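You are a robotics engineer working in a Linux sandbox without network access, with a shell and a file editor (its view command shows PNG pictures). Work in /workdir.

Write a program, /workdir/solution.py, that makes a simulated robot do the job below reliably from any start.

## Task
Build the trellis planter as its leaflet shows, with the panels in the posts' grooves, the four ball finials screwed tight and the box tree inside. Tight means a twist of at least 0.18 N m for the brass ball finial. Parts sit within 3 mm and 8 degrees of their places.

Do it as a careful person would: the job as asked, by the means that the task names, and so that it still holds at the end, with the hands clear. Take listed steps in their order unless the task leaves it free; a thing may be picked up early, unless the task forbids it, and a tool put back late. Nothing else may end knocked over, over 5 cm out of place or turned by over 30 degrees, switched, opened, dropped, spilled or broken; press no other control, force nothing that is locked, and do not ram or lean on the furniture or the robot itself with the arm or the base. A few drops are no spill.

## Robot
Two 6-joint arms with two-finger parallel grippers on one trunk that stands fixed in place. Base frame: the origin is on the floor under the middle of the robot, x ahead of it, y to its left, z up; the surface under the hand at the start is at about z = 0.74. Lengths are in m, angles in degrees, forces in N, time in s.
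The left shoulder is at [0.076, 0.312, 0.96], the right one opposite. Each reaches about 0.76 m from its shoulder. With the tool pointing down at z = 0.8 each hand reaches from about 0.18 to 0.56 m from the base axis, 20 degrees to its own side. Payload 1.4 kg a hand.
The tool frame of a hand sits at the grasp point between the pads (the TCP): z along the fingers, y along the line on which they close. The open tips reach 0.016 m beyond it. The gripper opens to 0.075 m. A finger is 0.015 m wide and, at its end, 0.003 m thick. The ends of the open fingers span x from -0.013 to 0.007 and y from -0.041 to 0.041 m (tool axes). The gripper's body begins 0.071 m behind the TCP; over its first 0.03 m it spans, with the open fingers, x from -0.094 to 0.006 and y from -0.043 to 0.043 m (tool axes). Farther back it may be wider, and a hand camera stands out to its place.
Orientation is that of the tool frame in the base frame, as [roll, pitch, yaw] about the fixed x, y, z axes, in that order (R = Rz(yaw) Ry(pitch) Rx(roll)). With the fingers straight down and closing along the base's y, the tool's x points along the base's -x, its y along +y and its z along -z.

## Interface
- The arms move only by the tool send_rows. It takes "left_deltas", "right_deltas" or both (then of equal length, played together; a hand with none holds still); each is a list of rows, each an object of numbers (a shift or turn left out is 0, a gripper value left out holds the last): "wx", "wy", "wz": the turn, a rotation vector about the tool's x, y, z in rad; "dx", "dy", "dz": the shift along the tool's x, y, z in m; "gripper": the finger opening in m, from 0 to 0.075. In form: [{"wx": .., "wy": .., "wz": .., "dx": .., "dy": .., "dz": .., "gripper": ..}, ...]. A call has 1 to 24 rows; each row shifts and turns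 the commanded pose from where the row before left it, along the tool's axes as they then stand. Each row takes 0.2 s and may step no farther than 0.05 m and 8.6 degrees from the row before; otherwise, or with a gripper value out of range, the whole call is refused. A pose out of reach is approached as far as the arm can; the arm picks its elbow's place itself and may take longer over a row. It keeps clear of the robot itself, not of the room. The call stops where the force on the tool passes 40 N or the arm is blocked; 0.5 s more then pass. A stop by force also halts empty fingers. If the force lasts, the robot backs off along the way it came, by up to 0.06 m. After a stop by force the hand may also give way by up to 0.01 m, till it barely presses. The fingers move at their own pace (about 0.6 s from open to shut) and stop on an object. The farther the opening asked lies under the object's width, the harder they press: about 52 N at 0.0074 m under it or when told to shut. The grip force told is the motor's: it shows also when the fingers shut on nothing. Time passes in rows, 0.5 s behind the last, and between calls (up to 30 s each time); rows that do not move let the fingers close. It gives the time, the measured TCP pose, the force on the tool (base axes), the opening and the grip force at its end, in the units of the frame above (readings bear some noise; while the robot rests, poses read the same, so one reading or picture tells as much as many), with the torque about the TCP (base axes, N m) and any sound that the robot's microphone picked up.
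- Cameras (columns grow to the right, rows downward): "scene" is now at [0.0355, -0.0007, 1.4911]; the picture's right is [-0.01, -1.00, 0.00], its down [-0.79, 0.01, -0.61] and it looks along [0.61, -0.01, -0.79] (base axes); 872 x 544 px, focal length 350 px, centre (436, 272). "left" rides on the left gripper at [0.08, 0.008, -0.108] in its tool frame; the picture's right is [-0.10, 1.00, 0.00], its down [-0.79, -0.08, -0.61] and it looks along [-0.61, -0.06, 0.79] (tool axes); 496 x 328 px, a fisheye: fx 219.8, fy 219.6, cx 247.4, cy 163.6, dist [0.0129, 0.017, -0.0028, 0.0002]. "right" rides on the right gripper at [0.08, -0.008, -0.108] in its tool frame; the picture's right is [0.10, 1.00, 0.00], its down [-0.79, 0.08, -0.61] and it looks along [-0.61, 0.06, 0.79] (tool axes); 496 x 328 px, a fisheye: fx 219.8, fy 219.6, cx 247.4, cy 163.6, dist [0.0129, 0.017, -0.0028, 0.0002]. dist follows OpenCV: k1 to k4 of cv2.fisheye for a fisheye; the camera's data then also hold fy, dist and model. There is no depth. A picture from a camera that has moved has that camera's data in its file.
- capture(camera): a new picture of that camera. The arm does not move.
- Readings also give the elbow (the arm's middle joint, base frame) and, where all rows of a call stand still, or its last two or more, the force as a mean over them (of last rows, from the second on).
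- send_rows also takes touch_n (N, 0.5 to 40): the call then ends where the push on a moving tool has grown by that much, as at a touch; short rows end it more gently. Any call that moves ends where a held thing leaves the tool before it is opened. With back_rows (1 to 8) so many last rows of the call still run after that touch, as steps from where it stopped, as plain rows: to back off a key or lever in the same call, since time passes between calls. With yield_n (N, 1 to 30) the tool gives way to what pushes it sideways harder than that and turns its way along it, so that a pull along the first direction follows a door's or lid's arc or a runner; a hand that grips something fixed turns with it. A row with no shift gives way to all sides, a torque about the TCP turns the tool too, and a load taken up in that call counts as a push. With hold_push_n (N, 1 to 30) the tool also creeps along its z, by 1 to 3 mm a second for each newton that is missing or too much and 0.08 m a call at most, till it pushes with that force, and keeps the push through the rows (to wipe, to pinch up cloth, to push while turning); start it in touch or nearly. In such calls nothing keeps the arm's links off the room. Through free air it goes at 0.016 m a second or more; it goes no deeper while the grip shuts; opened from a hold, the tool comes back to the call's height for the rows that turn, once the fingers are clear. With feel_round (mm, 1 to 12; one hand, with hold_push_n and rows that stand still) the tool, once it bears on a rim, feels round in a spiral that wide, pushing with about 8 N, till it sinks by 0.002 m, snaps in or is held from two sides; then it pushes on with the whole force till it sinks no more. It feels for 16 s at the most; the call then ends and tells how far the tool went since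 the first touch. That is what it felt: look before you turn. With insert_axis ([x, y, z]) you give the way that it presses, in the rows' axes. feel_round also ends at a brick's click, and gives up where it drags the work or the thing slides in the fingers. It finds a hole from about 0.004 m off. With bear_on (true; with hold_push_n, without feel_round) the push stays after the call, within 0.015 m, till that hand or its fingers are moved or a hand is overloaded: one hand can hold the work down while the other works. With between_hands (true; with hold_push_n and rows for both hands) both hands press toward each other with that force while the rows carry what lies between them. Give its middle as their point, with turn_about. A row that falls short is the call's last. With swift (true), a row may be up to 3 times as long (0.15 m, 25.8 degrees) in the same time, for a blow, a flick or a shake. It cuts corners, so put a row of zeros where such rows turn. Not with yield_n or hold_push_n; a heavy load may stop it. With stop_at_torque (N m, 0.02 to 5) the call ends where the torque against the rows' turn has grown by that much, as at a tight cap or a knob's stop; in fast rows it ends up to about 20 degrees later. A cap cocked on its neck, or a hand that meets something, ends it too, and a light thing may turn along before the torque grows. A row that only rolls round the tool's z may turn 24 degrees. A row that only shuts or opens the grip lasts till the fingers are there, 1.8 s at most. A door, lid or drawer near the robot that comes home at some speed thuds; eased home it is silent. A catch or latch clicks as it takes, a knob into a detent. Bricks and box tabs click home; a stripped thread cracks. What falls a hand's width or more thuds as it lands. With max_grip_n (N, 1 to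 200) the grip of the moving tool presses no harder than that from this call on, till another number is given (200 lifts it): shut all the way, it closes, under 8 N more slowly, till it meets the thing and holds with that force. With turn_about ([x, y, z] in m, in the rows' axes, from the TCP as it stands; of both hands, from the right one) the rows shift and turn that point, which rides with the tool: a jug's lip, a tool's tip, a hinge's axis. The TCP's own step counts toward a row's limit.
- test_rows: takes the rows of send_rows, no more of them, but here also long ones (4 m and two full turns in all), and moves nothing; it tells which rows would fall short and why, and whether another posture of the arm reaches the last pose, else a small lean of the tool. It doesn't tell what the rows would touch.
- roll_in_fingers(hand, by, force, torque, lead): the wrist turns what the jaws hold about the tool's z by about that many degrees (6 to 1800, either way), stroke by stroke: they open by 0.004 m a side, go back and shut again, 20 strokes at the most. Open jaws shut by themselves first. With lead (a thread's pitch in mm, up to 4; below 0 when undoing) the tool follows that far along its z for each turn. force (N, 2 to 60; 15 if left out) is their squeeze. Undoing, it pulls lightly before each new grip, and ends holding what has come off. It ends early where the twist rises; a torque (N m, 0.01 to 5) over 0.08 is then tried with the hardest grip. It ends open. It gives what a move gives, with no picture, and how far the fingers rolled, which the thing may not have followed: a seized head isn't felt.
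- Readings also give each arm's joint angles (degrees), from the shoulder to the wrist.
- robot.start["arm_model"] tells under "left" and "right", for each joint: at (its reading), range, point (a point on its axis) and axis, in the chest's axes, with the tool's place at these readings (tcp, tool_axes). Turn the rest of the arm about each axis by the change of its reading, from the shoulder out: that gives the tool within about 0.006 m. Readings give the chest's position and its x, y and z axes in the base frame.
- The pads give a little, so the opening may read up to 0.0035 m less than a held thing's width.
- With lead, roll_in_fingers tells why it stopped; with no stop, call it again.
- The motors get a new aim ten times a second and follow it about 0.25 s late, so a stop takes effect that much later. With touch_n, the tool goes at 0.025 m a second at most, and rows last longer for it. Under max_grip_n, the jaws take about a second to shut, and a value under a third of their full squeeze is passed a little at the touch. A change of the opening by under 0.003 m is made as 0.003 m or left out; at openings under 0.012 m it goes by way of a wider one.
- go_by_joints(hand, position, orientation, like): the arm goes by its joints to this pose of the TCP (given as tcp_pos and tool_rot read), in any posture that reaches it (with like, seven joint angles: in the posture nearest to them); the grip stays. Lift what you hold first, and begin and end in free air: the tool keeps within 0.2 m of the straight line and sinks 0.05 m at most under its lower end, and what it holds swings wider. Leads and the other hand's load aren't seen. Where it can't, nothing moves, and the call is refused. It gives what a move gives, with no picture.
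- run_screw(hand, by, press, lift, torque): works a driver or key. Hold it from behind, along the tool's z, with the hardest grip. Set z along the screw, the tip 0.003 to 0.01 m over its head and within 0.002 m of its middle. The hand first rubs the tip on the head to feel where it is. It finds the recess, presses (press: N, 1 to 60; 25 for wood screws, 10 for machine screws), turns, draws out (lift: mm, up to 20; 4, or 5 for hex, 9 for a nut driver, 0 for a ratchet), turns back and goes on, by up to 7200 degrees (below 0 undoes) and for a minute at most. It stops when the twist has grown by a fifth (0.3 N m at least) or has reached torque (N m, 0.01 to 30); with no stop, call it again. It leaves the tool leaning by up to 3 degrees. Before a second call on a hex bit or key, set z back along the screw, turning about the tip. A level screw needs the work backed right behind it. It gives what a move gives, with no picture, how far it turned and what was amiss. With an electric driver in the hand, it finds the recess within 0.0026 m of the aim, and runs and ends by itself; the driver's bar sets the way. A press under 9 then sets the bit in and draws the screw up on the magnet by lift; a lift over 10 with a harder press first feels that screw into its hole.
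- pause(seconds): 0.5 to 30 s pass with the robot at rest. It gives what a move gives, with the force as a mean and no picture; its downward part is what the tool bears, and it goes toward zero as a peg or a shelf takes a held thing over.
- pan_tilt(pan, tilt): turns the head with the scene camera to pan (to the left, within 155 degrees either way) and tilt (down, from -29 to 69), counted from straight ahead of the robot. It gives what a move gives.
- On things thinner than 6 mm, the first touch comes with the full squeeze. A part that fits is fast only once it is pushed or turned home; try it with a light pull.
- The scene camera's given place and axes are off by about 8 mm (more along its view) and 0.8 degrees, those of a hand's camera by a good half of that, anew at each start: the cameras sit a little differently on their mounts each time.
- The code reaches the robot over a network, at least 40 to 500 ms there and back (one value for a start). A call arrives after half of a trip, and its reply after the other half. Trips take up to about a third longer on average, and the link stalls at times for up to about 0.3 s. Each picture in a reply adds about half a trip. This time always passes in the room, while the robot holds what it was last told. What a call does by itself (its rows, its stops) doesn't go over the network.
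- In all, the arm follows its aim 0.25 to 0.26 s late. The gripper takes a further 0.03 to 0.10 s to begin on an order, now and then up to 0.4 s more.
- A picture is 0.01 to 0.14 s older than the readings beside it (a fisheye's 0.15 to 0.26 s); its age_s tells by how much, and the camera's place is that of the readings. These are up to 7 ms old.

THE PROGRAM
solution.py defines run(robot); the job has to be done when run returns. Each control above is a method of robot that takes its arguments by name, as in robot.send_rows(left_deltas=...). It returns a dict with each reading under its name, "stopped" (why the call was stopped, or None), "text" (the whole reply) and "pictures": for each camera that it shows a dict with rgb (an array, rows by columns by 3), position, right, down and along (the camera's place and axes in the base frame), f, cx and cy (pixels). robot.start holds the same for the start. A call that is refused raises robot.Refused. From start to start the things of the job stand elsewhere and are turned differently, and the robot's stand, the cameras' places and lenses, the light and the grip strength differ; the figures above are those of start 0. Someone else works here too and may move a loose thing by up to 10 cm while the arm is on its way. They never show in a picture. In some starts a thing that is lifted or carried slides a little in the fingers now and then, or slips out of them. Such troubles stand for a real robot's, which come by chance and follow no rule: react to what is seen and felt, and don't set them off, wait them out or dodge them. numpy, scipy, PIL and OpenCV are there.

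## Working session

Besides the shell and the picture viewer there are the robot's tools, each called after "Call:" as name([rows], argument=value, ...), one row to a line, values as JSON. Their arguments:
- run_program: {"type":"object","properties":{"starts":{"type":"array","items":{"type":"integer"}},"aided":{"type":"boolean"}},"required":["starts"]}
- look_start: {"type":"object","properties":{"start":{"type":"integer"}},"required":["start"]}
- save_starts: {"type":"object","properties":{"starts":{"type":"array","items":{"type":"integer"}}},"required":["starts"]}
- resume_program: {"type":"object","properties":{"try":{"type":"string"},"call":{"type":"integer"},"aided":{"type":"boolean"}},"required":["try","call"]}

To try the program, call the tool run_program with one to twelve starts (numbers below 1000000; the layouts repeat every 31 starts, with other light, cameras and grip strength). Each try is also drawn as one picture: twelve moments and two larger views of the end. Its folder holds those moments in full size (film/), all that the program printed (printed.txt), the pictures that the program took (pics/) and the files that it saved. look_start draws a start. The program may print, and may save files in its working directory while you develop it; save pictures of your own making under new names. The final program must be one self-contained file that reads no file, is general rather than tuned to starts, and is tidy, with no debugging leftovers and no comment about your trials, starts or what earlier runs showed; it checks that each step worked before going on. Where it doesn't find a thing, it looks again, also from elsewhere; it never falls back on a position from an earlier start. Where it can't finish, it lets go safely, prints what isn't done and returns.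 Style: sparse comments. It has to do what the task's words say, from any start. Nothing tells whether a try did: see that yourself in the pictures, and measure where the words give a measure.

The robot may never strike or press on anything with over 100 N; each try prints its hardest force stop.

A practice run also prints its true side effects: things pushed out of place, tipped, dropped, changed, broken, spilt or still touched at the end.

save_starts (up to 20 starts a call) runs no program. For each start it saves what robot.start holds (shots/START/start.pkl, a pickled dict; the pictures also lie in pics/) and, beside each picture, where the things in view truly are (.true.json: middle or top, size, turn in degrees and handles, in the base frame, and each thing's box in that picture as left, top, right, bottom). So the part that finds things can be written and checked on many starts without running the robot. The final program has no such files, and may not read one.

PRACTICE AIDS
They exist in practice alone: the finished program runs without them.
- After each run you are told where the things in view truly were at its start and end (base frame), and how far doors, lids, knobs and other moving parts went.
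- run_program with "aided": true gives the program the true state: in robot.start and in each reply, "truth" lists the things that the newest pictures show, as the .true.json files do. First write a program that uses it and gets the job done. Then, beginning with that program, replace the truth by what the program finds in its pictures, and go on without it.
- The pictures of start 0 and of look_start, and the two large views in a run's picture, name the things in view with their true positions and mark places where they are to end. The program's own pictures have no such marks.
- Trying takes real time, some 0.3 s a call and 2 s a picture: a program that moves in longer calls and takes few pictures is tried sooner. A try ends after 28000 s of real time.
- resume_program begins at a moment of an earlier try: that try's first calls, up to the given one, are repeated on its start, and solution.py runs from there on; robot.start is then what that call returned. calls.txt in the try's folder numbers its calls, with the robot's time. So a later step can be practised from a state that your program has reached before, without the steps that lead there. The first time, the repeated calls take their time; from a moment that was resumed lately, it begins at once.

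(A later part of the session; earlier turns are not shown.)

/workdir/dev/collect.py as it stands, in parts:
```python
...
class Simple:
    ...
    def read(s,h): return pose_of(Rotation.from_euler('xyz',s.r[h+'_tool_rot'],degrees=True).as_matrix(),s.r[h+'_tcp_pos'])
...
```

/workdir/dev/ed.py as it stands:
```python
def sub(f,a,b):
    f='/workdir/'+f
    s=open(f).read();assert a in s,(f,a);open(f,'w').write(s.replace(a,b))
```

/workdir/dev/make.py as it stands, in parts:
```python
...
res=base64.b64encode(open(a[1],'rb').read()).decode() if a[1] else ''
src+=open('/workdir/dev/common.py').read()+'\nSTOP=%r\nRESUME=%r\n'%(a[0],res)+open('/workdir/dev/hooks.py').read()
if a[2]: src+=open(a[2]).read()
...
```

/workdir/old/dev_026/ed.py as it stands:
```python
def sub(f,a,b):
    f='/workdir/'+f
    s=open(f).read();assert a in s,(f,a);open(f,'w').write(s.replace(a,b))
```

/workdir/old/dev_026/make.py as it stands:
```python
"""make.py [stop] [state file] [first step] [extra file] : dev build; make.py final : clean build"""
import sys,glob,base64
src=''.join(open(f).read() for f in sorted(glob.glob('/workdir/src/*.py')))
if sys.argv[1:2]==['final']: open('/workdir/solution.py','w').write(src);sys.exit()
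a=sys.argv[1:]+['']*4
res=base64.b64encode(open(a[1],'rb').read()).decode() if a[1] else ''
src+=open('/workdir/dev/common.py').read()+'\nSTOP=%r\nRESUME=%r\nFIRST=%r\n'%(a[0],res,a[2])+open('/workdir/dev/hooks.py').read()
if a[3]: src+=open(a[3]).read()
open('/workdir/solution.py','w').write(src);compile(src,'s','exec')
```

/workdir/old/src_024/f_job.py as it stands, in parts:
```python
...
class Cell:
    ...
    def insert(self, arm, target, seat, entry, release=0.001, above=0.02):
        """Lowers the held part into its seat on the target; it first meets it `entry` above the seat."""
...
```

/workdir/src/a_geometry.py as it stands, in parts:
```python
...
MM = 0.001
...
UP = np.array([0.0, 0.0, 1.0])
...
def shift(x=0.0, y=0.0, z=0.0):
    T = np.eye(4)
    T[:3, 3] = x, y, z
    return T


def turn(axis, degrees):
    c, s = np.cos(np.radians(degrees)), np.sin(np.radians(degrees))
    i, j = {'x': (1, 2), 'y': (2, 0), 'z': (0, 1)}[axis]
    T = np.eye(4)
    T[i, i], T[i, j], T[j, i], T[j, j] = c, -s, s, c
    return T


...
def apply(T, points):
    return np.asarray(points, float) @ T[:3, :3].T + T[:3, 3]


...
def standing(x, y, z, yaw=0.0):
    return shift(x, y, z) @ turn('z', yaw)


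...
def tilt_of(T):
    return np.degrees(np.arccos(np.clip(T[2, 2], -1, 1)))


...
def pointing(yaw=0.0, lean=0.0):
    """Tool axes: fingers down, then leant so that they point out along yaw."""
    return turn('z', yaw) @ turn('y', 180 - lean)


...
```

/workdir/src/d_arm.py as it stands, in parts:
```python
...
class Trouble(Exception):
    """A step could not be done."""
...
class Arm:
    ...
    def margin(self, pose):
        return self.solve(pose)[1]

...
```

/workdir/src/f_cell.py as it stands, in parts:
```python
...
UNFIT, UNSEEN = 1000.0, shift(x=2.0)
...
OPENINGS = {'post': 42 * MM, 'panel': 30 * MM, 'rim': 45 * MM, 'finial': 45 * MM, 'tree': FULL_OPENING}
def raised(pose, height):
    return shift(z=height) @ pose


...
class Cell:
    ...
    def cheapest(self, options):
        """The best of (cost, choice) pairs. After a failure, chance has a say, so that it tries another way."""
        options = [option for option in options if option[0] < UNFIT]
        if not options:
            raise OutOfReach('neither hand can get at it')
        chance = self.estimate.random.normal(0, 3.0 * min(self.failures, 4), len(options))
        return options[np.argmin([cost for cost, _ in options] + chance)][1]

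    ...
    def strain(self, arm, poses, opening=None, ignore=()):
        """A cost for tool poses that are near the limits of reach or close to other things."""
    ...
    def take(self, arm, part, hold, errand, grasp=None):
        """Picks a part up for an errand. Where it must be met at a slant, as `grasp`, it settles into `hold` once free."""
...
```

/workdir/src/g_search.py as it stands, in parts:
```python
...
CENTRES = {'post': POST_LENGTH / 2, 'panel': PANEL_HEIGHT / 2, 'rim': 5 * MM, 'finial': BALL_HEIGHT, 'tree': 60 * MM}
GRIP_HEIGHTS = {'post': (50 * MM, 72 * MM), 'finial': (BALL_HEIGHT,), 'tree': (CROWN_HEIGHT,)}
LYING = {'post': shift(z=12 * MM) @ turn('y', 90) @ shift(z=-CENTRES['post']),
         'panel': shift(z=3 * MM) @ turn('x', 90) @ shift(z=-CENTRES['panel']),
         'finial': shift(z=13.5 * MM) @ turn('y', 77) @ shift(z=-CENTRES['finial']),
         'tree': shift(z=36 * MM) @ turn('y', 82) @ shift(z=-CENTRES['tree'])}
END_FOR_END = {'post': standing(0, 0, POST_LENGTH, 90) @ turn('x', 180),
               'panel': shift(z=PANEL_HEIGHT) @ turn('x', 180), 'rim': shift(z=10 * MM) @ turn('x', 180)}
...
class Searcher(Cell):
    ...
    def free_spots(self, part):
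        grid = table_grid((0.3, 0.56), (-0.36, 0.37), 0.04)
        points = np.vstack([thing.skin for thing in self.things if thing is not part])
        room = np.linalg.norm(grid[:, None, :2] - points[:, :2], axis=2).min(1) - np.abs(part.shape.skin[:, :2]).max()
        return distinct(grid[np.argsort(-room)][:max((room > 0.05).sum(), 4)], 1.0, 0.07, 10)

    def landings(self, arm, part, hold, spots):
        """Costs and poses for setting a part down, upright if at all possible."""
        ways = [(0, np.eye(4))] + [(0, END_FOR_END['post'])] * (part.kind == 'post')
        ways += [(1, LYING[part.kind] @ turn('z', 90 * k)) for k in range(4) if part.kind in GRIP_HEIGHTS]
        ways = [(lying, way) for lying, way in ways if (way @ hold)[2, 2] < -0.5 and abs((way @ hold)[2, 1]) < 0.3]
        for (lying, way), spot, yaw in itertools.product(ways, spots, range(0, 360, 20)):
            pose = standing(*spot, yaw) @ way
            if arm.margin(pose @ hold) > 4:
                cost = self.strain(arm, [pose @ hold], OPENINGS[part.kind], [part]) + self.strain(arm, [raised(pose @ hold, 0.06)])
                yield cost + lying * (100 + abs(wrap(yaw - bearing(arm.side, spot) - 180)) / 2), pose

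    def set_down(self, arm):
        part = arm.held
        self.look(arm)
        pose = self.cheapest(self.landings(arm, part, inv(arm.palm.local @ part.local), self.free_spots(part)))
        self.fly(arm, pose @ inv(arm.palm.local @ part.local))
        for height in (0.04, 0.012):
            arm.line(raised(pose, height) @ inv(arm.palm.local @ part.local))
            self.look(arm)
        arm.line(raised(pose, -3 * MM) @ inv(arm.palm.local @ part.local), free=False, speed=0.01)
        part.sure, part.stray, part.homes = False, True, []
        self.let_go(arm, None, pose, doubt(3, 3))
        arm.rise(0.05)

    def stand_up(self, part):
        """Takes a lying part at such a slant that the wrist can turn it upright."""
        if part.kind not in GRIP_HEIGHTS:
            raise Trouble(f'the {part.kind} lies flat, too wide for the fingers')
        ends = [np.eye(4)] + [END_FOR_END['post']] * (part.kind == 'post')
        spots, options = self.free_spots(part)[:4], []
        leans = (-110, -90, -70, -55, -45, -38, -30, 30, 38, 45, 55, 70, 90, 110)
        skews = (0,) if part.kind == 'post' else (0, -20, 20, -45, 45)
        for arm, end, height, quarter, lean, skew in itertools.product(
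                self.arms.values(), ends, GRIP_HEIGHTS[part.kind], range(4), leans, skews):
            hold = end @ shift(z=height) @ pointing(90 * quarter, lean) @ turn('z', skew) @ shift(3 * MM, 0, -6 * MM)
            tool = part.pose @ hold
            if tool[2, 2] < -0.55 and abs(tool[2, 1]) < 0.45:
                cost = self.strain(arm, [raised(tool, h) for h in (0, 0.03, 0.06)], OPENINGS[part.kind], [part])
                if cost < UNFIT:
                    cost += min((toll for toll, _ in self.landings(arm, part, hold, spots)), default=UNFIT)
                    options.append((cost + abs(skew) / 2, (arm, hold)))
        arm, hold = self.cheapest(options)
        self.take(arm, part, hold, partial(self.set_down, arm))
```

```bash
cd /workdir; python - <<'E'
import sys;sys.path.insert(0,'/workdir/dev')
from ed import sub
F,G='src/f_cell.py','src/g_search.py'
s=open(G).read();i=s.index("    def landings(");j=s.index("    def set_down(");k=s.index("    def stand_up(")
land='''    def landings(self, arm, part, hold, spots):
        """Costs and poses for setting a part down: upright, or else lying handier for the next try."""
        ways = [np.eye(4)] + [END_FOR_END['post']] * (part.kind == 'post')
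        ways += [LYING[part.kind] @ turn('z', 90 * k) for k in range(4) if part.kind in GRIP_HEIGHTS]
        ways = [way for way in ways if (way @ hold)[2, 2] < -0.5 and abs((way @ hold)[2, 1]) < 0.3]
        for way, spot, yaw in itertools.product(ways, spots, range(0, 360, 20)):
            pose = standing(*spot, yaw) @ way
            if arm.margin(pose @ hold) > 4:
                cost = self.strain(arm, [pose @ hold], OPENINGS[part.kind], [part]) + self.strain(arm, [raised(pose @ hold, 0.06)])
                if abs(way[2, 2]) < 0.5 and cost < UNFIT:
                    again = shift(*apply(pose, GRIP_HEIGHTS[part.kind][-1] * UP)) @ pointing(yaw + 180, 42)
                    cost += 100 + max(20 - arm.margin(again), 0)
                yield cost, pose

'''
up='''    def stand_up(self, part):
        """Takes a lying part at such a slant that the wrist can turn it upright."""
        if part.kind not in GRIP_HEIGHTS:
            raise Trouble(f'the {part.kind} lies flat, too wide for the fingers')
        spots, options = self.free_spots(part), []
        level = max((turn('z', 90 * k) @ turn('y', -tilt_of(part.pose)) for k in range(4)), key=lambda T: (part.pose @ T)[2, 2])
        skews = (0,) if part.kind == 'post' else (0, -20, 20, -45, 45, -65, 65)
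        for arm, height, half, skew, lean in itertools.product(
                self.arms.values(), GRIP_HEIGHTS[part.kind], (0, 180), skews, (-35, -28, 0, 20, 35, 42, 50)):
            hold = shift(z=height) @ level @ pointing(half + skew, lean) @ shift(3 * MM, 0, -6 * MM)
            cost = self.strain(arm, [raised(part.pose @ hold, h) for h in (0, 0.03, 0.06)], OPENINGS[part.kind], [part])
            options.append((cost + abs(skew) / 2, arm, hold))
        options = [(cost + min((toll for toll, _ in self.landings(arm, part, hold, spots)), default=UNFIT), (arm, hold))
                   for cost, arm, hold in options if cost < UNFIT]
        arm, hold = self.cheapest(options)
        self.take(arm, part, hold, partial(self.set_down, arm))
'''
s=s[:i]+land+s[j:k]+up
s=s.replace("'post': (50 * MM, 72 * MM)","'post': (18 * MM, 43 * MM, 68 * MM)")
open(G,'w').write(s)
E
cd dev; time (printf 'post\nfinial\ntree\n' | OMP_NUM_THREADS=1 xargs -P 2 -n 1 python t15.py 2>&1| cut -c1-240 | sort -s -k1,1)
```

```text
finial 26 [ 0.36 -0.39] 6 13/53 right 0/109 UP 6s
finial 19 [0.53 0.04] 337 115/28 left 105/21 0/51 left 0/19 UP 4s
finial 8 [0.27 0.3 ] 12 131/16 left 104/36 0/46 left 0/37 UP 5s
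finial 25 [ 0.53 -0.27] 311 126/12 right 100/41 1/46 right 1/50 UP 5s
finial 0 [ 0.37 -0.06] 10 -1/0 FAIL neither hand can get at it 0s
finial 16 [0.31 0.14] 233 107/12 left 104/34 6/32 left 0/29 UP 4s
finial 7 [0.51 0.13] 248 4/33 left 1/36 UP 3s
finial 19 [ 0.41 -0.31] 260 4/19 right 0/26 UP 1s
finial 26 [ 0.6  -0.12] 206 -1/0 FAIL neither hand can get at it 0s
finial 16 [ 0.49 -0.35] 300 101/25 right 100/35 6/49 right 0/39 UP 6s
finial 12 [0.35 0.32] 21 109/43 left 105/45 0/50 left 0/56 UP 7s
finial 24 [ 0.39 -0.29] 162 15/27 right 1/47 UP 2s
finial 27 [ 0.35 -0.38] 146 6/26 right 0/59 UP 3s
finial 24 [ 0.34 -0.34] 209 6/20 right 0/32 UP 2s
finial 27 [ 0.51 -0.25] 339 101/40 right 100/42 6/42 right 1/65 UP 7s
finial 9 [ 0.59 -0.05] 344 113/18 right 108/46 0/44 right 0/60 UP 5s
finial 6 [0.42 0.1 ] 358 101/8 left 100/43 6/47 left 0/51 UP 4s
finial 15 [ 0.6  -0.03] 273 134/10 right 106/50 1/28 left 0/35 UP 3s
finial 12 [0.31 0.19] 334 111/40 left 100/50 1/44 left 1/50 UP 6s
finial 15 [ 0.61 -0.41] 311 116/18 right 111/52 0/50 right 0/54 UP 5s
post 26 [ 0.36 -0.39] 6 9/17 right 0/52 UP 2s
post 19 [0.53 0.04] 337 22/10 left 0/18 UP 1s
post 8 [0.27 0.3 ] 12 -1/0 FAIL neither hand can get at it 0s
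post 25 [ 0.28 -0.32] 241 9/24 right 0/25 UP 2s
post 16 [0.61 0.16] 234 22/5 left 0/32 UP 1s
post 20 [0.52 0.02] 112 9/10 left 0/37 UP 1s
post 13 [ 0.39 -0.09] 320 103/7 right 102/67 1/37 right 0/69 UP 5s
post 15 [0.56 0.24] 86 13/27 left 4/42 UP 2s
post 24 [ 0.29 -0.14] 54 9/19 left 0/27 UP 1s
post 27 [ 0.51 -0.25] 339 9/9 right 0/64 UP 1s
post 1 [ 0.6  -0.03] 273 -1/0 FAIL neither hand can get at it 0s
post 11 [0.44 0.02] 283 9/19 right 0/27 UP 1s
post 2 [0.53 0.18] 336 103/3 left 102/34 1/30 left 0/27 UP 3s
post 12 [0.31 0.19] 334 34/7 left 0/55 UP 1s
post 20 [ 0.61 -0.3 ] 350 13/3 right 0/54 UP 1s
post 30 [ 0.6  -0.39] 264 -1/0 FAIL neither hand can get at it 0s
post 5 [0.28 0.18] 6 1/7 left 0/31 UP 1s
post 19 [0.54 0.01] 334 20/9 left 0/12 UP 1s
post 8 [ 0.35 -0.32] 104 9/23 right 0/36 UP 2s
post 2 [0.48 0.05] 291 1/30 right 0/18 UP 2s
tree 26 [ 0.36 -0.39] 6 121/46 right 119/11 0/55 right 0/11 UP 2s
tree 19 [0.53 0.04] 337 126/12 left 100/6 100/39 left 100/6 100/39 left 100/6 2s
tree 8 [ 0.28 -0.32] 241 100/13 right 100/12 0/53 right 0/14 UP 1s
tree 25 [0.5 0.1] 138 122/18 left 100/5 100/43 left 100/7 25/28 left 17/3 UP 2s
tree 14 [0.52 0.02] 112 101/34 left 100/10 8/33 left 0/16 UP 3s
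tree 30 [0.3  0.28] 283 2/54 right 0/15 UP 2s
tree 9 [ 0.35 -0.38] 146 118/32 right 108/9 13/27 right 0/17 UP 2s
tree 7 [ 0.6  -0.11] 38 117/2 right 107/22 2/57 right 0/21 UP 2s
tree 15 [ 0.59 -0.05] 344 129/2 right 117/13 0/69 right 0/13 UP 2s
tree 19 [ 0.54 -0.  ] 191 102/31 right 100/6 100/55 right 100/6 100/55 right 100/6 2s
tree 7 [ 0.56 -0.02] 84 117/22 right 107/22 2/57 right 0/21 UP 3s
tree 24 [0.28 0.18] 6 122/20 left 107/12 100/45 right 100/11 100/45 right 100/11 2s
tree 2 [ 0.56 -0.36] 124 3/44 right 0/10 UP 1s
tree 23 [0.48 0.05] 291 12/44 right 0/22 UP 1s
tree 1 [0.46 0.08] 305 111/27 right 101/11 0/48 right 0/17 UP 2s
tree 17 [ 0.54 -0.16] 97 8/37 left 8/14 UP 1s
tree 15 [0.58 0.01] 124 11/34 left 3/6 UP 1s
tree 26 [ 0.62 -0.15] 66 129/5 right 119/11 0/55 right 0/11 UP 1s
tree 8 [0.59 0.05] 208 0/46 right 0/10 UP 1s
tree 27 [0.3 0.4] 206 119/10 left 119/24 0/40 left 0/20 UP 2s
real	1m19.472s
user	2m21.575s
sys	0m0.771s
```

```bash
cd /workdir && ls && wc -l src/*.py dev/*.py && cat dev/make.py && cat dev/hooks.py
```

```text
dev
kin.py
old
pics
runs
shots
solution.py
src
start0
tools.py
v
   170 src/a_geometry.py
   264 src/b_shapes.py
   343 src/c_estimate.py
   213 src/d_arm.py
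    65 src/e_survey.py
   238 src/f_cell.py
   262 src/g_search.py
   415 src/h_build.py
    30 dev/bias.py
    35 dev/bias2.py
    16 dev/body.py
    42 dev/cal1.py
    21 dev/cal2.py
    50 dev/cal3.py
    30 dev/cal4.py
    60 dev/cal5.py
    58 dev/cal6.py
    34 dev/cal7.py
    67 dev/collect.py
    40 dev/colours.py
    29 dev/common.py
    71 dev/dry.py
    27 dev/dv.py
    22 dev/dv2.py
    24 dev/e1.py
   180 dev/e2.py
    23 dev/e3.py
     3 dev/ed.py
   116 dev/hooks.py
     9 dev/make.py
    15 dev/mv.py
    25 dev/mv2.py
     9 dev/plot.py
    32 dev/shapecal.py
    20 dev/show.py
    15 dev/side.py
    20 dev/slim.py
    16 dev/spot.py
    29 dev/stair.py
    13 dev/t1.py
    17 dev/t10.py
    19 dev/t11.py
    21 dev/t12.py
    30 dev/t13.py
    18 dev/t14.py
    19 dev/t15.py
     6 dev/t2.py
    30 dev/t3.py
    26 dev/t4.py
    20 dev/t5.py
     9 dev/t6.py
     8 dev/t7.py
     8 dev/t8.py
    15 dev/t9.py
    13 dev/t_survey.py
    15 dev/x1.py
    20 dev/x_body.py
    20 dev/x_feel.py
    30 dev/x_fin.py
    17 dev/x_prof.py
    21 dev/x_tour.py
  3533 total
"""make.py [stop] [state file] [extra file] : dev build; make.py final : clean build"""
import sys,glob,base64
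src=''.join(open(f).read() for f in sorted(glob.glob('/workdir/src/*.py')))
if sys.argv[1:2]==['final']: open('/workdir/solution.py','w').write(src);sys.exit()
a=sys.argv[1:]+['']*4
res=base64.b64encode(open(a[1],'rb').read()).decode() if a[1] else ''
src+=open('/workdir/dev/common.py').read()+'\nSTOP=%r\nRESUME=%r\n'%(a[0],res)+open('/workdir/dev/hooks.py').read()
if a[2]: src+=open(a[2]).read()
open('/workdir/solution.py','w').write(src);compile(src,'s','exec')

import traceback
_G={'truth':{},'troubles':[]}
import builtins as _b, sys as _sys
_log=open('log.txt','w',buffering=1)
def log(*a): _b.print(*a,file=_log)
class _Stop(Exception): pass
class _Rec:
    def __init__(s,robot):
        s._r=robot;s.start=robot.start;s.Refused=robot.Refused;s.n=0
    def __getattr__(s,name):
        f=getattr(s._r,name)
        def call(**k):
            try: r=f(**k)
            except s.Refused as e: log('   !! REFUSED',name,e);raise
            s.n+=1
            ex=[l for l in r.get('text','').split('\n') if l and not l.startswith(('time:','left_','right_','chest','head pan','left joints allow','right joints allow'))]
            if name!='capture' and (ex or r.get('stopped')): log('   !!',s.n,name,r.get('stopped'),ex)
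            if name=='capture': _G['pic']=s.n
            if r.get('truth') is not None: _G['truth']=r['truth']
            if 'right_force' in r: _G['last']=r
            return r
        return call
def truth_of(thing,base=None):
    if not _G['truth']: return ''
    kind=thing.kind
    h={'post':.043,'panel':.0425,'rim':.005,'finial':.0165,'tree':.0975,'base':.0665}[kind]
    c=apply(thing.pose,[0,0,h]);T=[t for t in _G['truth'] if kind in t['name']]
    if not T: return ''
    t=min(T,key=lambda t:np.linalg.norm(t['centre']-c))
    b=[t for t in _G['truth'] if t['name']=='slate base']
    if base is None or not b: return 'mine %s TRUE %s yaw %s tilt %s'%(c.round(3),t['centre'],t['yaw'],t['tilt'])
    B=standing(*b[0]['centre'][:2],TABLE+h,b[0]['yaw'])
    return 'TRUE %s yaw %.0f tilt %s'%(np.round(apply(inv(B),t['centre'])*1000,1),wrap(t['yaw']-b[0]['yaw'],90),t['tilt'])
def _dump(job,view,bodies,screens,kinds,a):
    pickle.dump(dict(after=dumps((job,view.camera,bodies,screens)),png=cv2.imencode('.png',view.rgb.astype(np.uint8))[1],focal=view.focal,centre=view.centre,dist=view.dist,truth=_G['truth'],kinds=kinds,a=a),open('look%03d.pkl'%_G['k'],'wb'))
_find=Estimate.find
def _find2(self,view,bodies,screens,least):
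    if _G.get('quiet'): return _find(self,view,bodies,screens,least)
    job=_G['job'];_G['k']=_G.get('k',0)+1
    before=[inv(view.camera.pose)@b.pose for b in bodies[:1]];t0=_time.process_time()
    a=_find(self,view,bodies,screens,least)
    kinds='+'.join(sorted({getattr(b,'kind','finger') for b in bodies}))
    d=step_between(before[0]@bodies[0].pivot,inv(view.camera.pose)@bodies[0].pose@bodies[0].pivot)
    log('   look %d call %d %s %.2f moved %s %s (%.1fs)'%(_G['k'],job.robot.n,kinds,a,np.round(d[:3]*1000,1),np.round(np.degrees(d[3:]),1),_time.process_time()-t0))
    if a>=least or _G.get('k0')!=job.robot.n: _dump(job,view,bodies,screens,kinds,a)
    _G['k0']=job.robot.n
    return a
Estimate.find=_find2
def _wrap(cls,name,before=None,after=None):
    f=getattr(cls,name)
    def g(self,*a,**k):
        if before: before(self,*a,**k)
        r=f(self,*a,**k)
        if after: after(self,r,*a,**k)
        return r
    g.__name__=name;setattr(cls,name,g)
def _note(tag,fit):
    fresh=_G.get('pic')==_G['job'].robot.n
    log(tag,np.round(fit.aside[:2]*1000,1),np.round(fit.offset*1000,1),'tilt %.1f'%tilt_of(fit.part.pose),truth_of(fit.part,fit.base) if fresh else '')
_wrap(Fitting,'__init__',after=lambda s,r,*a:_G.update(fit=s))
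_wrap(Fitting,'missed',before=lambda s:_note('missed',s))
_wrap(Fitting,'lower',after=lambda s,r,h:_note('down',s))
_wrap(Cell,'look',after=lambda s,r,arm,*a,**k:_G.get('fit') and _G['fit'].part is arm.held and _note('seen',_G['fit']))
_wrap(Cell,'take',before=lambda s,arm,part,hold,errand,grasp=None:log('way',arm.side,part.kind,brief(part.pose),'tool',brief(part.pose@(hold if grasp is None else grasp))),after=lambda s,r,arm,*a:log('gap',arm.gap))
_wrap(Cell,'attach',before=lambda *a:_G.update(fit=None))
_wrap(Builder,'leave',before=lambda s,arm,*a:_G.update(left=arm.held),after=lambda s,r,arm,seat,*a:log('seated',_G['left'].kind,brief(inv(seat)@_G['left'].local),truth_of(_G['left'],s.base)))
_wrap(Builder,'pull',before=lambda s,arm,hold,legs,drift:log('pull',arm.side,brief(hold),len(legs),drift,brief(s.base.pose)))
_wrap(Arm,'roll',after=lambda s,r,*a:log('rolled',r,truth_of(_G['job'].focus,_G['job'].base)))
_wrap(Arm,'settle',after=lambda s,r,goal:log('settled',s.side,np.round(step_between(s.pose,goal)[:3]*1000,1),'q',s.joints.round()))
_wrap(Searcher,'suppose',before=lambda *a:_G.update(quiet=1),after=lambda s,r,arm,view,part,pose,*a:(_G.update(quiet=0),log('      guess',brief(pose),'->',brief(r[1]),r[0].round(1),'%.2f merit %.1f'%(np.divide(*r[0]),r[0]@(1,-.35)))))
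def _peered(s,r,part,spot,swing):
    _G['k']+=1;log('peer',_G['k'],r[0].side,spot.round(3),brief(r[0].pose));_dump(s,r[1],[part],s.screens(r[0]),'peer',0)
_wrap(Searcher,'peer',after=_peered)
_wrap(Searcher,'interpret',after=lambda s,r,part:log('FOUND',part.kind,part.parent and part.parent.kind,brief(part.pose),'tilt %.0f'%tilt_of(part.pose),truth_of(part)))
_cheapest=Cell.cheapest
def _cheapest2(self,options):
    options=list(options);log('cost %.0f of %d'%(min([o[0] for o in options],default=-1),sum(o[0]<UNFIT for o in options)));return _cheapest(self,options)
Cell.cheapest=_cheapest2
_follow=Arm.follow
_moves=[]
def _follow2(self,path,**k):
    start=self.joints;sag,fr=self.sag.copy(),self.friction.copy()
    try: return _follow(self,path,**k)
    finally: _moves.append(dict(side=self.side,start=start,path=np.array(path),end=self.joints,sag=sag,friction=fr,k=k,n=_G['job'].robot.n,held=self.held and self.held.kind,force=np.r_[_G['last'][self.side+'_force'],_G['last'][self.side+'_moment']]))
Arm.follow=_follow2
_next=Builder.next_step
def _next2(job):
    step=_next(job)
    if not step: log('== end call',job.robot.n);return
    name=getattr(step,'func',step).__name__;done=len(job.group(job.base))+len(job.tight)-1
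    _G['name']='%s/%d'%(name,done)
    log('==',_G['name'],'call',job.robot.n,'t %.0f'%_G.get('last',{}).get('time',0),'real %.0f'%(_time.time()-_G['t0']))
    open('state_%04d.bin'%job.robot.n,'wb').write(dumps((job,job.robot.n)))
    if STOP in(_G['name'],name) or _G.get('stop') and _G['stop'](job,name): raise _Stop
    def logged():
        try: step()
        except Exception as e:
            _G['troubles'].append(_G['name']+': '+str(e));log('TROUBLE',_G['name'],e,'call',job.robot.n);traceback.print_exc(file=_log,limit=-4)
            log('gaps',[a.gap for a in job.arms.values()],'q',[a.joints.round() for a in job.arms.values()],'truth',[(t['name'][-8:],t['centre'],t['yaw'],t['tilt']) for t in _G['truth']])
            raise
    return logged
Builder.next_step=_next2
def scenario(job): pass
def run(robot):
    np.set_printoptions(suppress=True,linewidth=200,precision=3)
    rec=_Rec(robot);_G['t0']=_time.time()
    if RESUME: job,rec.n=loads(base64.b64decode(RESUME),rec);_G['k']=500
    else: job=Builder(rec)
    _G['job']=job
    try: scenario(job);job.build()
    except _Stop: pass
    except Exception: traceback.print_exc(file=_log);_b.print(traceback.format_exc()[-300:])
    for a in job.arms.values(): log(a.side,'errors',a.errors.local,'friction',a.friction,'sag',a.sag)
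    T=_G['troubles'];_b.print('reached',_G.get('name'),'troubles',T[:6],len(T),'cpu %.0f'%_time.process_time())
    pickle.dump(_moves,open('moves.pkl','wb'))
```

```bash
cd /workdir && cat src/a_geometry.py src/b_shapes.py
```

```text
"""Builds the trellis planter: posts, panels, top rim, finials and box tree."""
import itertools
from contextlib import suppress
from functools import partial

import cv2
import numpy as np
from scipy.linalg import block_diag
from scipy.optimize import linear_sum_assignment
from scipy.sparse.csgraph import dijkstra
from scipy.spatial import ConvexHull
from scipy.spatial.transform import Rotation

MM = 0.001
TABLE = 0.74
UP = np.array([0.0, 0.0, 1.0])


# ---------------------------------------------------------------- poses

def unit(v):
    v = np.asarray(v, float)
    return v / np.maximum(np.linalg.norm(v, axis=-1, keepdims=True), 1e-12)


def wrap(angle, period=360.0):
    return (angle + period / 2) % period - period / 2


def shift(x=0.0, y=0.0, z=0.0):
    T = np.eye(4)
    T[:3, 3] = x, y, z
    return T


def turn(axis, degrees):
    c, s = np.cos(np.radians(degrees)), np.sin(np.radians(degrees))
    i, j = {'x': (1, 2), 'y': (2, 0), 'z': (0, 1)}[axis]
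    T = np.eye(4)
    T[i, i], T[i, j], T[j, i], T[j, j] = c, -s, s, c
    return T


def pose_of(rotation, position):
    T = np.eye(4)
    T[:3, :3], T[:3, 3] = rotation, position
    return T


def inv(T):
    return pose_of(T[:3, :3].T, -T[:3, :3].T @ T[:3, 3])


def apply(T, points):
    return np.asarray(points, float) @ T[:3, :3].T + T[:3, 3]


def step_pose(step):
    return pose_of(Rotation.from_rotvec(step[3:]).as_matrix(), step[:3])


def step_between(A, B):
    """Shift and rotation vector that lead from A to B, in A's axes."""
    D = inv(A) @ B
    return np.r_[D[:3, 3], Rotation.from_matrix(D[:3, :3]).as_rotvec()]


def apart(A, B):
    step = step_between(A, B)
    return np.linalg.norm(step[:3]), np.degrees(np.linalg.norm(step[3:]))


def between(A, B, share):
    return A @ step_pose(step_between(A, B) * share)


def standing(x, y, z, yaw=0.0):
    return shift(x, y, z) @ turn('z', yaw)


def yaw_of(T):
    return np.degrees(np.arctan2(T[1, 0] - T[0, 1], T[0, 0] + T[1, 1]))


def tilt_of(T):
    return np.degrees(np.arccos(np.clip(T[2, 2], -1, 1)))


def heading(T):
    """The yaw along which a tool points or leans."""
    return np.degrees(np.arctan2(-T[0, 1], T[1, 1]))


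def pointing(yaw=0.0, lean=0.0):
    """Tool axes: fingers down, then leant so that they point out along yaw."""
    return turn('z', yaw) @ turn('y', 180 - lean)


# ---------------------------------------------------------------- arm kinematics

SIGN = {'left': 1.0, 'right': -1.0}
JOINT_LOW = np.array([-148.0, -88, 2, -88, 2, -118])
JOINT_HIGH = np.array([173.0, 118, 175, 88, 178, 118])
UPPER_ARM, FOREARM, WRIST_LINK = 0.264, np.array([0.245, 0.0, 0.06]), 0.074
WRIST_TO_TCP = np.array([0.044, 0.0, 0.1663])
HAND_SPHERES = np.array([[80, 0, -115, 35], [-44, 45, -95, 45], [-44, -45, -95, 45], [-44, 0, -166, 65]]) * MM


def shoulder(side):
    return np.array([0.06, 0.3 * SIGN[side], 0.96])


def link_frames(side, q):
    s = SIGN[side]
    frames = [shift(*shoulder(side)) @ turn('z', -s * q[0])]
    for link in (shift(x=0.02) @ turn('y', q[1]),
                 shift(z=UPPER_ARM) @ turn('y', q[2] - 90),
                 shift(*FOREARM) @ turn('y', q[3] - 90),
                 shift(z=-WRIST_LINK) @ turn('x', s * (q[4] - 90)),
                 turn('z', s * q[5]),
                 turn('y', 180) @ shift(*WRIST_TO_TCP)):
        frames.append(frames[-1] @ link)
    return frames


def forward(side, q):
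    return link_frames(side, q)[-1]


def joint_twists(side, q, about):
    """Motion of the point `about` and turn of the tool for one radian of each joint."""
    s, columns = SIGN[side], []
    for frame, axis, sign in zip(link_frames(side, q), (2, 1, 1, 1, 0, 2), (-s, 1, 1, 1, s, s)):
        spin = sign * frame[:3, axis]
        columns.append(np.r_[np.cross(spin, about - frame[:3, 3]), spin])
    return np.array(columns).T


def inverse(side, T):
    """Joint angles for a tool pose, and their least distance from a limit (below 0: out of reach)."""
    s = SIGN[side]
    wrist = apply(T, -WRIST_TO_TCP) - shoulder(side)
    swing = np.degrees(np.arctan2(wrist[1], wrist[0]))
    M = turn('z', -swing) @ T @ turn('y', 180)
    pitch = np.arctan2(M[0, 2], M[2, 2])
    out = np.hypot(wrist[0], wrist[1]) - 0.02 + WRIST_LINK * np.sin(pitch)
    up = wrist[2] + WRIST_LINK * np.cos(pitch)
    fore = np.linalg.norm(FOREARM)
    cos_bend = (out ** 2 + up ** 2 - UPPER_ARM ** 2 - fore ** 2) / (2 * UPPER_ARM * fore)
    bend = np.arccos(np.clip(cos_bend, -1, 1))
    q2 = np.arctan2(out, up) - np.arctan2(fore * np.sin(bend), UPPER_ARM + fore * np.cos(bend))
    q3 = bend + np.arctan2(FOREARM[2], FOREARM[0])
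    q = np.degrees([-s * np.radians(swing), q2, q3, pitch - q2 - q3 + np.pi,
                    np.pi / 2 - s * np.arcsin(np.clip(M[1, 2], -1, 1)), s * np.arctan2(M[1, 0], M[1, 1])])
    return q, min(joint_room(q), body_room(side, T) / MM, 100 * (1 - cos_bend) if cos_bend > 1 else np.inf)


def joint_room(q):
    """How far joint angles stay from their limits and from a stretched elbow."""
    stretch = np.interp(q[2], (0, 13.8, 28, 46, 180), (-3, 0, 3, 16, 90))
    return min((q - JOINT_LOW).min(), (JOINT_HIGH - q).min(), stretch)


def body_room(side, T):
    """How far the hand and its camera stay from the robot's own trunk and shoulder."""
    centres = apply(T, HAND_SPHERES[:, :3])
    trunk = np.hypot(np.maximum(centres[:, 0] - 0.158, 0), np.maximum(centres[:, 2] - 0.915, 0))
    out = np.maximum(np.hypot(*(centres - shoulder(side))[:, :2].T) - 0.055, 0)
    column = np.hypot(out, np.maximum(centres[:, 2] - 1.02, 0))
    return (np.minimum(trunk, column) - HAND_SPHERES[:, 3]).min()


# ---------------------------------------------------------------- shapes

class Shape:
    """A part's edges as sample points and its bulk as convex solids. Given in mm, kept in m.

    An edge with a weight below 0 marks a place where the part is plain."""

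    def __init__(self, spacing=2.5):
        self.spacing = spacing * MM
        self.samples = np.zeros((0, 13))
        self.cones, self.balls, self.solids, self.paints = [], [], [], []
        self.skin = np.zeros((0, 3))

    def edge(self, a, b, face1, face2, weight=1.0):
        a, b = np.array(a) * MM, np.array(b) * MM
        count = max(2, round(np.linalg.norm(b - a) / self.spacing))
        rows = [np.r_[a + f * (b - a), unit(b - a), face1, face2, weight]
                for f in (np.arange(count) + 0.75) / (count + 0.5)]
        self.samples = np.vstack([self.samples, rows])

    def outline(self, corners, z, face, weight=1.0):
        """A level polygon; material lies to the left of its sides."""
        for a, b in zip(corners, np.roll(corners, -1, axis=0)):
            self.edge([*a, z], [*b, z], face, unit([b[1] - a[1], a[0] - b[0], 0]), weight)

    def uprights(self, corners, z0, z1, weight=1.0):
        for a, b, c in zip(np.roll(corners, 1, axis=0), corners, np.roll(corners, -1, axis=0)):
            n1, n2 = unit([b[1] - a[1], a[0] - b[0], 0]), unit([c[1] - b[1], b[0] - c[0], 0])
            if np.cross(n1, n2)[2] > 0:
                self.edge([*b, z0], [*b, z1], n1, n2, weight)

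    def circle(self, centre, radius, face, outward=1.0, weight=1.0):
        ways = np.c_[ring(1.0, max(10, round(2 * np.pi * radius * MM / self.spacing)))]
        rows = [np.r_[(np.array(centre) + radius * np.r_[way, 0]) * MM, -way[1], way[0], 0, face, outward * way, 0, weight]
                for way in ways]
        self.samples = np.vstack([self.samples, rows])

    def cone(self, centre, z0, r0, z1, r1, weight=1.0):
        self.cones.append((np.array(centre) * MM, z0 * MM, r0 * MM, z1 * MM, r1 * MM, weight))

    def ball(self, centre, radius, lowest, weight=1.0):
        self.balls.append((np.array(centre) * MM, radius * MM, lowest * MM, weight))

    def solid(self, corners):
        corners = np.array(corners) * MM
        hull = ConvexHull(corners)
        self.solids.append(np.unique(hull.equations.round(7), axis=0))
        for i, j in {tuple(sorted(pair)) for face in hull.simplices for pair in itertools.combinations(face, 2)}:
            count = int(np.linalg.norm(corners[i] - corners[j]) / (12 * MM)) + 2
            self.skin = np.vstack([self.skin, np.linspace(corners[i], corners[j], count)])
        self.skin = np.unique(self.skin.round(5), axis=0)

    def prism(self, corners, z0, z1, top=None):
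        top = corners if top is None else top
        self.solid([[*c, z0] for c in corners] + [[*c, z1] for c in top])

    def paint(self, tint, spots, z, weight=1.0):
        """Spots at which a picture shows this colour, or, with a weight below 0, does not."""
        self.paints.append((tint, np.array([[*spot, h] for spot in spots for h in np.ravel(z)]) * MM, weight))

    def edges_from(self, eye):
        """Points, tangents and weights of the edges that face the eye."""
        point, tangent, n1, n2 = (self.samples[:, i:i + 3] for i in (0, 3, 6, 9))
        sight = unit(eye - point)
        facing = np.maximum((sight * n1).sum(1), (sight * n2).sum(1)) > 0.08
        parts = [np.c_[point, tangent, self.samples[:, 12]][facing]]
        for centre, z0, r0, z1, r1, weight in self.cones:
            count = max(2, round((z1 - z0) / self.spacing))
            f = (np.arange(count) + 0.75) / (count + 0.5)
            slope, off = (r1 - r0) / (z1 - z0), eye[:2] - centre
            cosine = (r0 + slope * (eye[2] - z0)) / np.linalg.norm(off)
            for side in (1, -1) if abs(cosine) < 0.95 else ():
                a = np.arctan2(off[1], off[0]) + side * np.arccos(cosine)
                out = np.array([np.cos(a), np.sin(a), 0])
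                point = np.r_[centre, z0] + np.outer(f * (z1 - z0), UP) + np.outer(r0 + f * (r1 - r0), out)
                parts.append(np.c_[point, np.tile(np.r_[unit(UP + slope * out), weight], (count, 1))])
        for centre, radius, lowest, weight in self.balls:
            sight, sine = unit(eye - centre), radius / np.linalg.norm(eye - centre)
            across = unit(np.cross(sight, [0.1, 0.2, 1]))
            ways = ring(1.0, max(24, round(7 * radius / self.spacing))) @ [across, np.cross(sight, across)]
            point = centre + radius * (sine * sight + np.sqrt(1 - sine ** 2) * ways)
            parts.append(np.c_[point, np.cross(sight, ways), np.full(len(ways), weight)][point[:, 2] > lowest])
        return np.vstack(parts)

    def hides(self, eye, points):
        hidden = np.zeros(len(points), bool)
        for planes in self.solids:
            height = points @ planes[:, :3].T + planes[:, 3]
            rate = planes[:, :3] @ eye + planes[:, 3] - height
            crossing = -height / np.where(np.abs(rate) < 1e-9, 1e-9, rate)
            enter = np.where(rate < -1e-9, crossing, 0).max(1)
            hidden |= np.where(rate < -1e-9, 1, crossing).min(1) > np.maximum(enter, 0)
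        return hidden

    def distance(self, points):
        """A lower bound on how far the nearest of the points lies outside."""
        return min(((points @ planes[:, :3].T + planes[:, 3]).max(1).min() for planes in self.solids), default=1.0)


def square(half_x, half_y=None, centre=(0.0, 0.0)):
    half_y = half_x if half_y is None else half_y
    return np.array([[-half_x, -half_y], [half_x, -half_y], [half_x, half_y], [-half_x, half_y]]) + centre


def ring(radius, count=12):
    angles = np.arange(count) * 2 * np.pi / count
    return radius * np.column_stack([np.cos(angles), np.sin(angles)])


def border(half):
    return np.vstack([square(half), square(half, half / 3), square(half / 3, half)])


def base_shape():
    shape = Shape(3.0)
    shape.outline(square(75.6), 26, UP)
    shape.outline(square(75.8), 8, -UP, 0.3)
    shape.uprights(square(75.6), 10, 24, 0.3)
    shape.prism(square(74.8), 8.5, 25.5)
    shape.circle([0, 0, 31], 31.9, UP, -1, 0.3)
    for corner in square(56):
        shape.uprights(square(4, centre=corner), 28, 103, 0.5)
        shape.cone(corner, 113, 2.5, 131, 2.5)
        shape.prism(square(3.6, centre=corner), 26, 108)
        shape.prism(ring(2.1, 6) + corner, 108, 133)
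    shape.paint('slate', np.vstack([border(67), square(12)]), 26)
    shape.paint('slate', border(90), 20, -1.0)
    return shape


def post_shape():
    shape, h, g, d = Shape(2.0), 12, 3.8, 7.55
    section = np.array([[-h, -h], [h, -h], [h, -g], [d, -g], [d, g], [h, g],
                        [h, h], [g, h], [g, d], [-g, d], [-g, h], [-h, h]])
    shape.outline(section, 86, UP, 1.5)
    shape.outline(square(4.5)[::-1], 86, UP, 1.5)
    shape.outline(section, 0, -UP, 0.7)
    shape.uprights(section, 1, 85, 0.5)
    shape.prism(square(11.6), 0.4, 85.6)
    shape.paint('green', square(7), (8, 43, 78), 0.4)
    return shape


def panel_shape():
    shape = Shape(2.5)
    shape.outline(square(47.5, 3), 85, UP)
    shape.outline(square(47.5, 3), 0, -UP, 0.5)
    shape.uprights(square(47.5, 3), 1, 84, 0.5)
    for x, z in itertools.product((-47.5, 47.5), (0, 85)):
        shape.edge([x, -2, z], [x, 2, z], [np.sign(x), 0, 0], UP if z else -UP, 4.0)
    for x, z in itertools.product((-47.5, 47.5), range(6, 40, 4)):
        shape.edge([x, -1, z], [x, 1, z], [np.sign(x), 0, 0], [np.sign(x), 0, 0], -4.0)
    shape.prism(square(47.1, 2.7), 0.4, 84.6)
    shape.paint('white', [(-42, 0), (42, 0)], (6, 30, 55, 79), 0.2)
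    shape.paint('white', [(-15, 0), (15, 0)], (6, 79), 0.1)
    return shape


def rack_shape():
    shape = Shape(5.0)
    shape.outline(square(112.5, 125, (0, 75)), 8, UP, 0.3)
    shape.prism(square(112, 124.5, (0, 75)), 0, 7.5)
    shape.prism(square(103, 57, (0, 130)), 7, 26)
    shape.paint('board', border(1) * [102, 115] + [0, 75], 8, 0.6)
    shape.paint('board', border(1) * [125, 138] + [0, 75], 0, -0.6)
    return shape


def rim_shape():
    shape = Shape(3.0)
    shape.outline(square(71), 10, UP)
    shape.outline(square(71), 0, -UP, 0.5)
    shape.uprights(square(71), 1, 9, 0.5)
    shape.outline(square(44)[::-1], 10, UP)
    for corner in square(56):
        shape.circle([*corner, 10], 3.5, UP, -1)
    for quarter in range(4):
        shape.prism(square(70.6, 13.1, (0, 57.5)) @ turn('z', 90 * quarter)[:2, :2], 0.4, 9.6)
    shape.paint('green', np.vstack([border(64), border(51)]), 10)
    shape.paint('green', np.vstack([border(84), square(28)]), 10, -1.0)
    return shape


def rest_shape():
    shape = Shape()
    shape.prism(square(75), 0, 16)
    return shape


def finial_shape():
    shape = Shape(1.6)
    shape.ball([0, 0, BALL_HEIGHT / MM], 13.45, 10)
    shape.circle([0, 0, 0], 9, -UP, 1, 0.7)
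    shape.circle([0, 0, 2.5], 9, UP, 1, 0.7)
    shape.prism(ring(8.6), 0.3, 2.2)
    shape.prism(ring(6), 2, 9)
    shape.solid([[*c, BALL_HEIGHT / MM + z] for z, r in ((-11.5, 5), (-5, 11.4), (5, 11.4), (11.5, 5)) for c in ring(r)])
    shape.paint('brass', ring(8, 8), 19.5)
    shape.paint('brass', ring(23, 10), 19.5, -2.0)
    return shape


def tree_shape():
    shape = Shape(3.0)
    shape.cone([0, 0], 3, 28.3, 72, 34.9)
    shape.cone([0, 0], 77, 39, 89, 39)
    shape.circle([0, 0, 0], 28, -UP, 1, 0.5)
    shape.circle([0, 0, 76], 39, -UP, 1, 0.5)
    shape.circle([0, 0, 90], 39, UP)
    shape.circle([0, 0, 90], 31, UP, -1, 0.5)
    shape.cone([0, 0], 97, 4, 137, 3.7)
    shape.ball([0, 0, CROWN_HEIGHT / MM], 27.5, 143, 0.5)
    shape.prism(ring(27.5, 16), 0.5, 76, ring(34.6, 16))
    shape.prism(ring(38.5, 16), 76.5, 89.5)
    shape.prism(ring(3.2, 6), 89, 142)
    shape.solid([[*c, CROWN_HEIGHT / MM + z] for z, r in ((-25, 10), (-11, 24.5), (11, 24.5), (25, 10)) for c in ring(r)])
    shape.paint('clay', np.vstack([ring(20, 8)]), (5, 30))
    shape.paint('clay', ring(50, 10), 10, -0.5)
    shape.paint('green', ring(17, 6), (90, 167), 0.6)
    return shape


def finger_shapes(mirror):
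    """One finger, from its pad's plane outward: the edges that the hand's camera sees, and its bulk."""
    outer = np.array([[5.82, 3.24, 14], [6.26, 4.36, 6], [5.73, 6.41, -4], [7.16, 8.08, -16],
                      [6.34, 15.08, -30], [6.45, 19.87, -42]])
    inner = np.array([[-6.53, 0.21, 14], [-14.38, 0.1, 5], [-26.04, 0.71, -8], [-45.76, 2.1, -30]])
    tip = np.array([[5.82, 0.6, 15.85], [5.82, 2.85, 15.85]])
    flip, toward_camera = np.array([1, mirror, 1]), unit([0.6, 0, -0.8])
    edges, bulk = Shape(1.8), Shape()
    for line in (outer, inner, tip):
        for a, b in zip(line * flip, line[1:] * flip):
            edges.edge(a, b, toward_camera, toward_camera, 2.0 if line is tip else 1.0)
    for z0, z1 in ((17, -16), (-16, -72)):
        corners = []
        for z in (z0, z1):
            back = np.interp(z, [-72, -30, -8, 17], [-85, -47, -27.5, -6])
            thick = np.interp(z, [-72, -16, 17], [36, 10, 4.5])
            corners += [[x, y, z] for x in (8, back) for y in (-1, thick if x > 0 else 0.8 * thick)]
        bulk.solid(np.array(corners) * flip)
    return edges, bulk


def hand_shape():
    shape = Shape()
    shape.prism(square(52, 68, (-43, 0)), -110, -67)
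    shape.prism(ring(36, 8) + [-44, 0], -200, -110)
    return shape


def camera_shape():
    shape = Shape()
    shape.prism(square(18), -34, 2)
    return shape


SLAB_TOP, POST_TOP, RIM_TOP, STUD_TOP = 26 * MM, 112 * MM, 122 * MM, 133 * MM
POST_LENGTH, PANEL_HEIGHT, ROD_OFFSET = 86 * MM, 85 * MM, 56 * MM
BALL_HEIGHT, CROWN_HEIGHT = 19.5 * MM, 167 * MM
REST_TOP, RACK_TOP, RACK_ROW = 17 * MM, 8 * MM, np.array([-87, -29, 29, 87]) * MM
SHAPES = {'base': base_shape(), 'post': post_shape(), 'panel': panel_shape(), 'rack': rack_shape(),
          'rim': rim_shape(), 'rest': rest_shape(), 'finial': finial_shape(), 'tree': tree_shape()}
```

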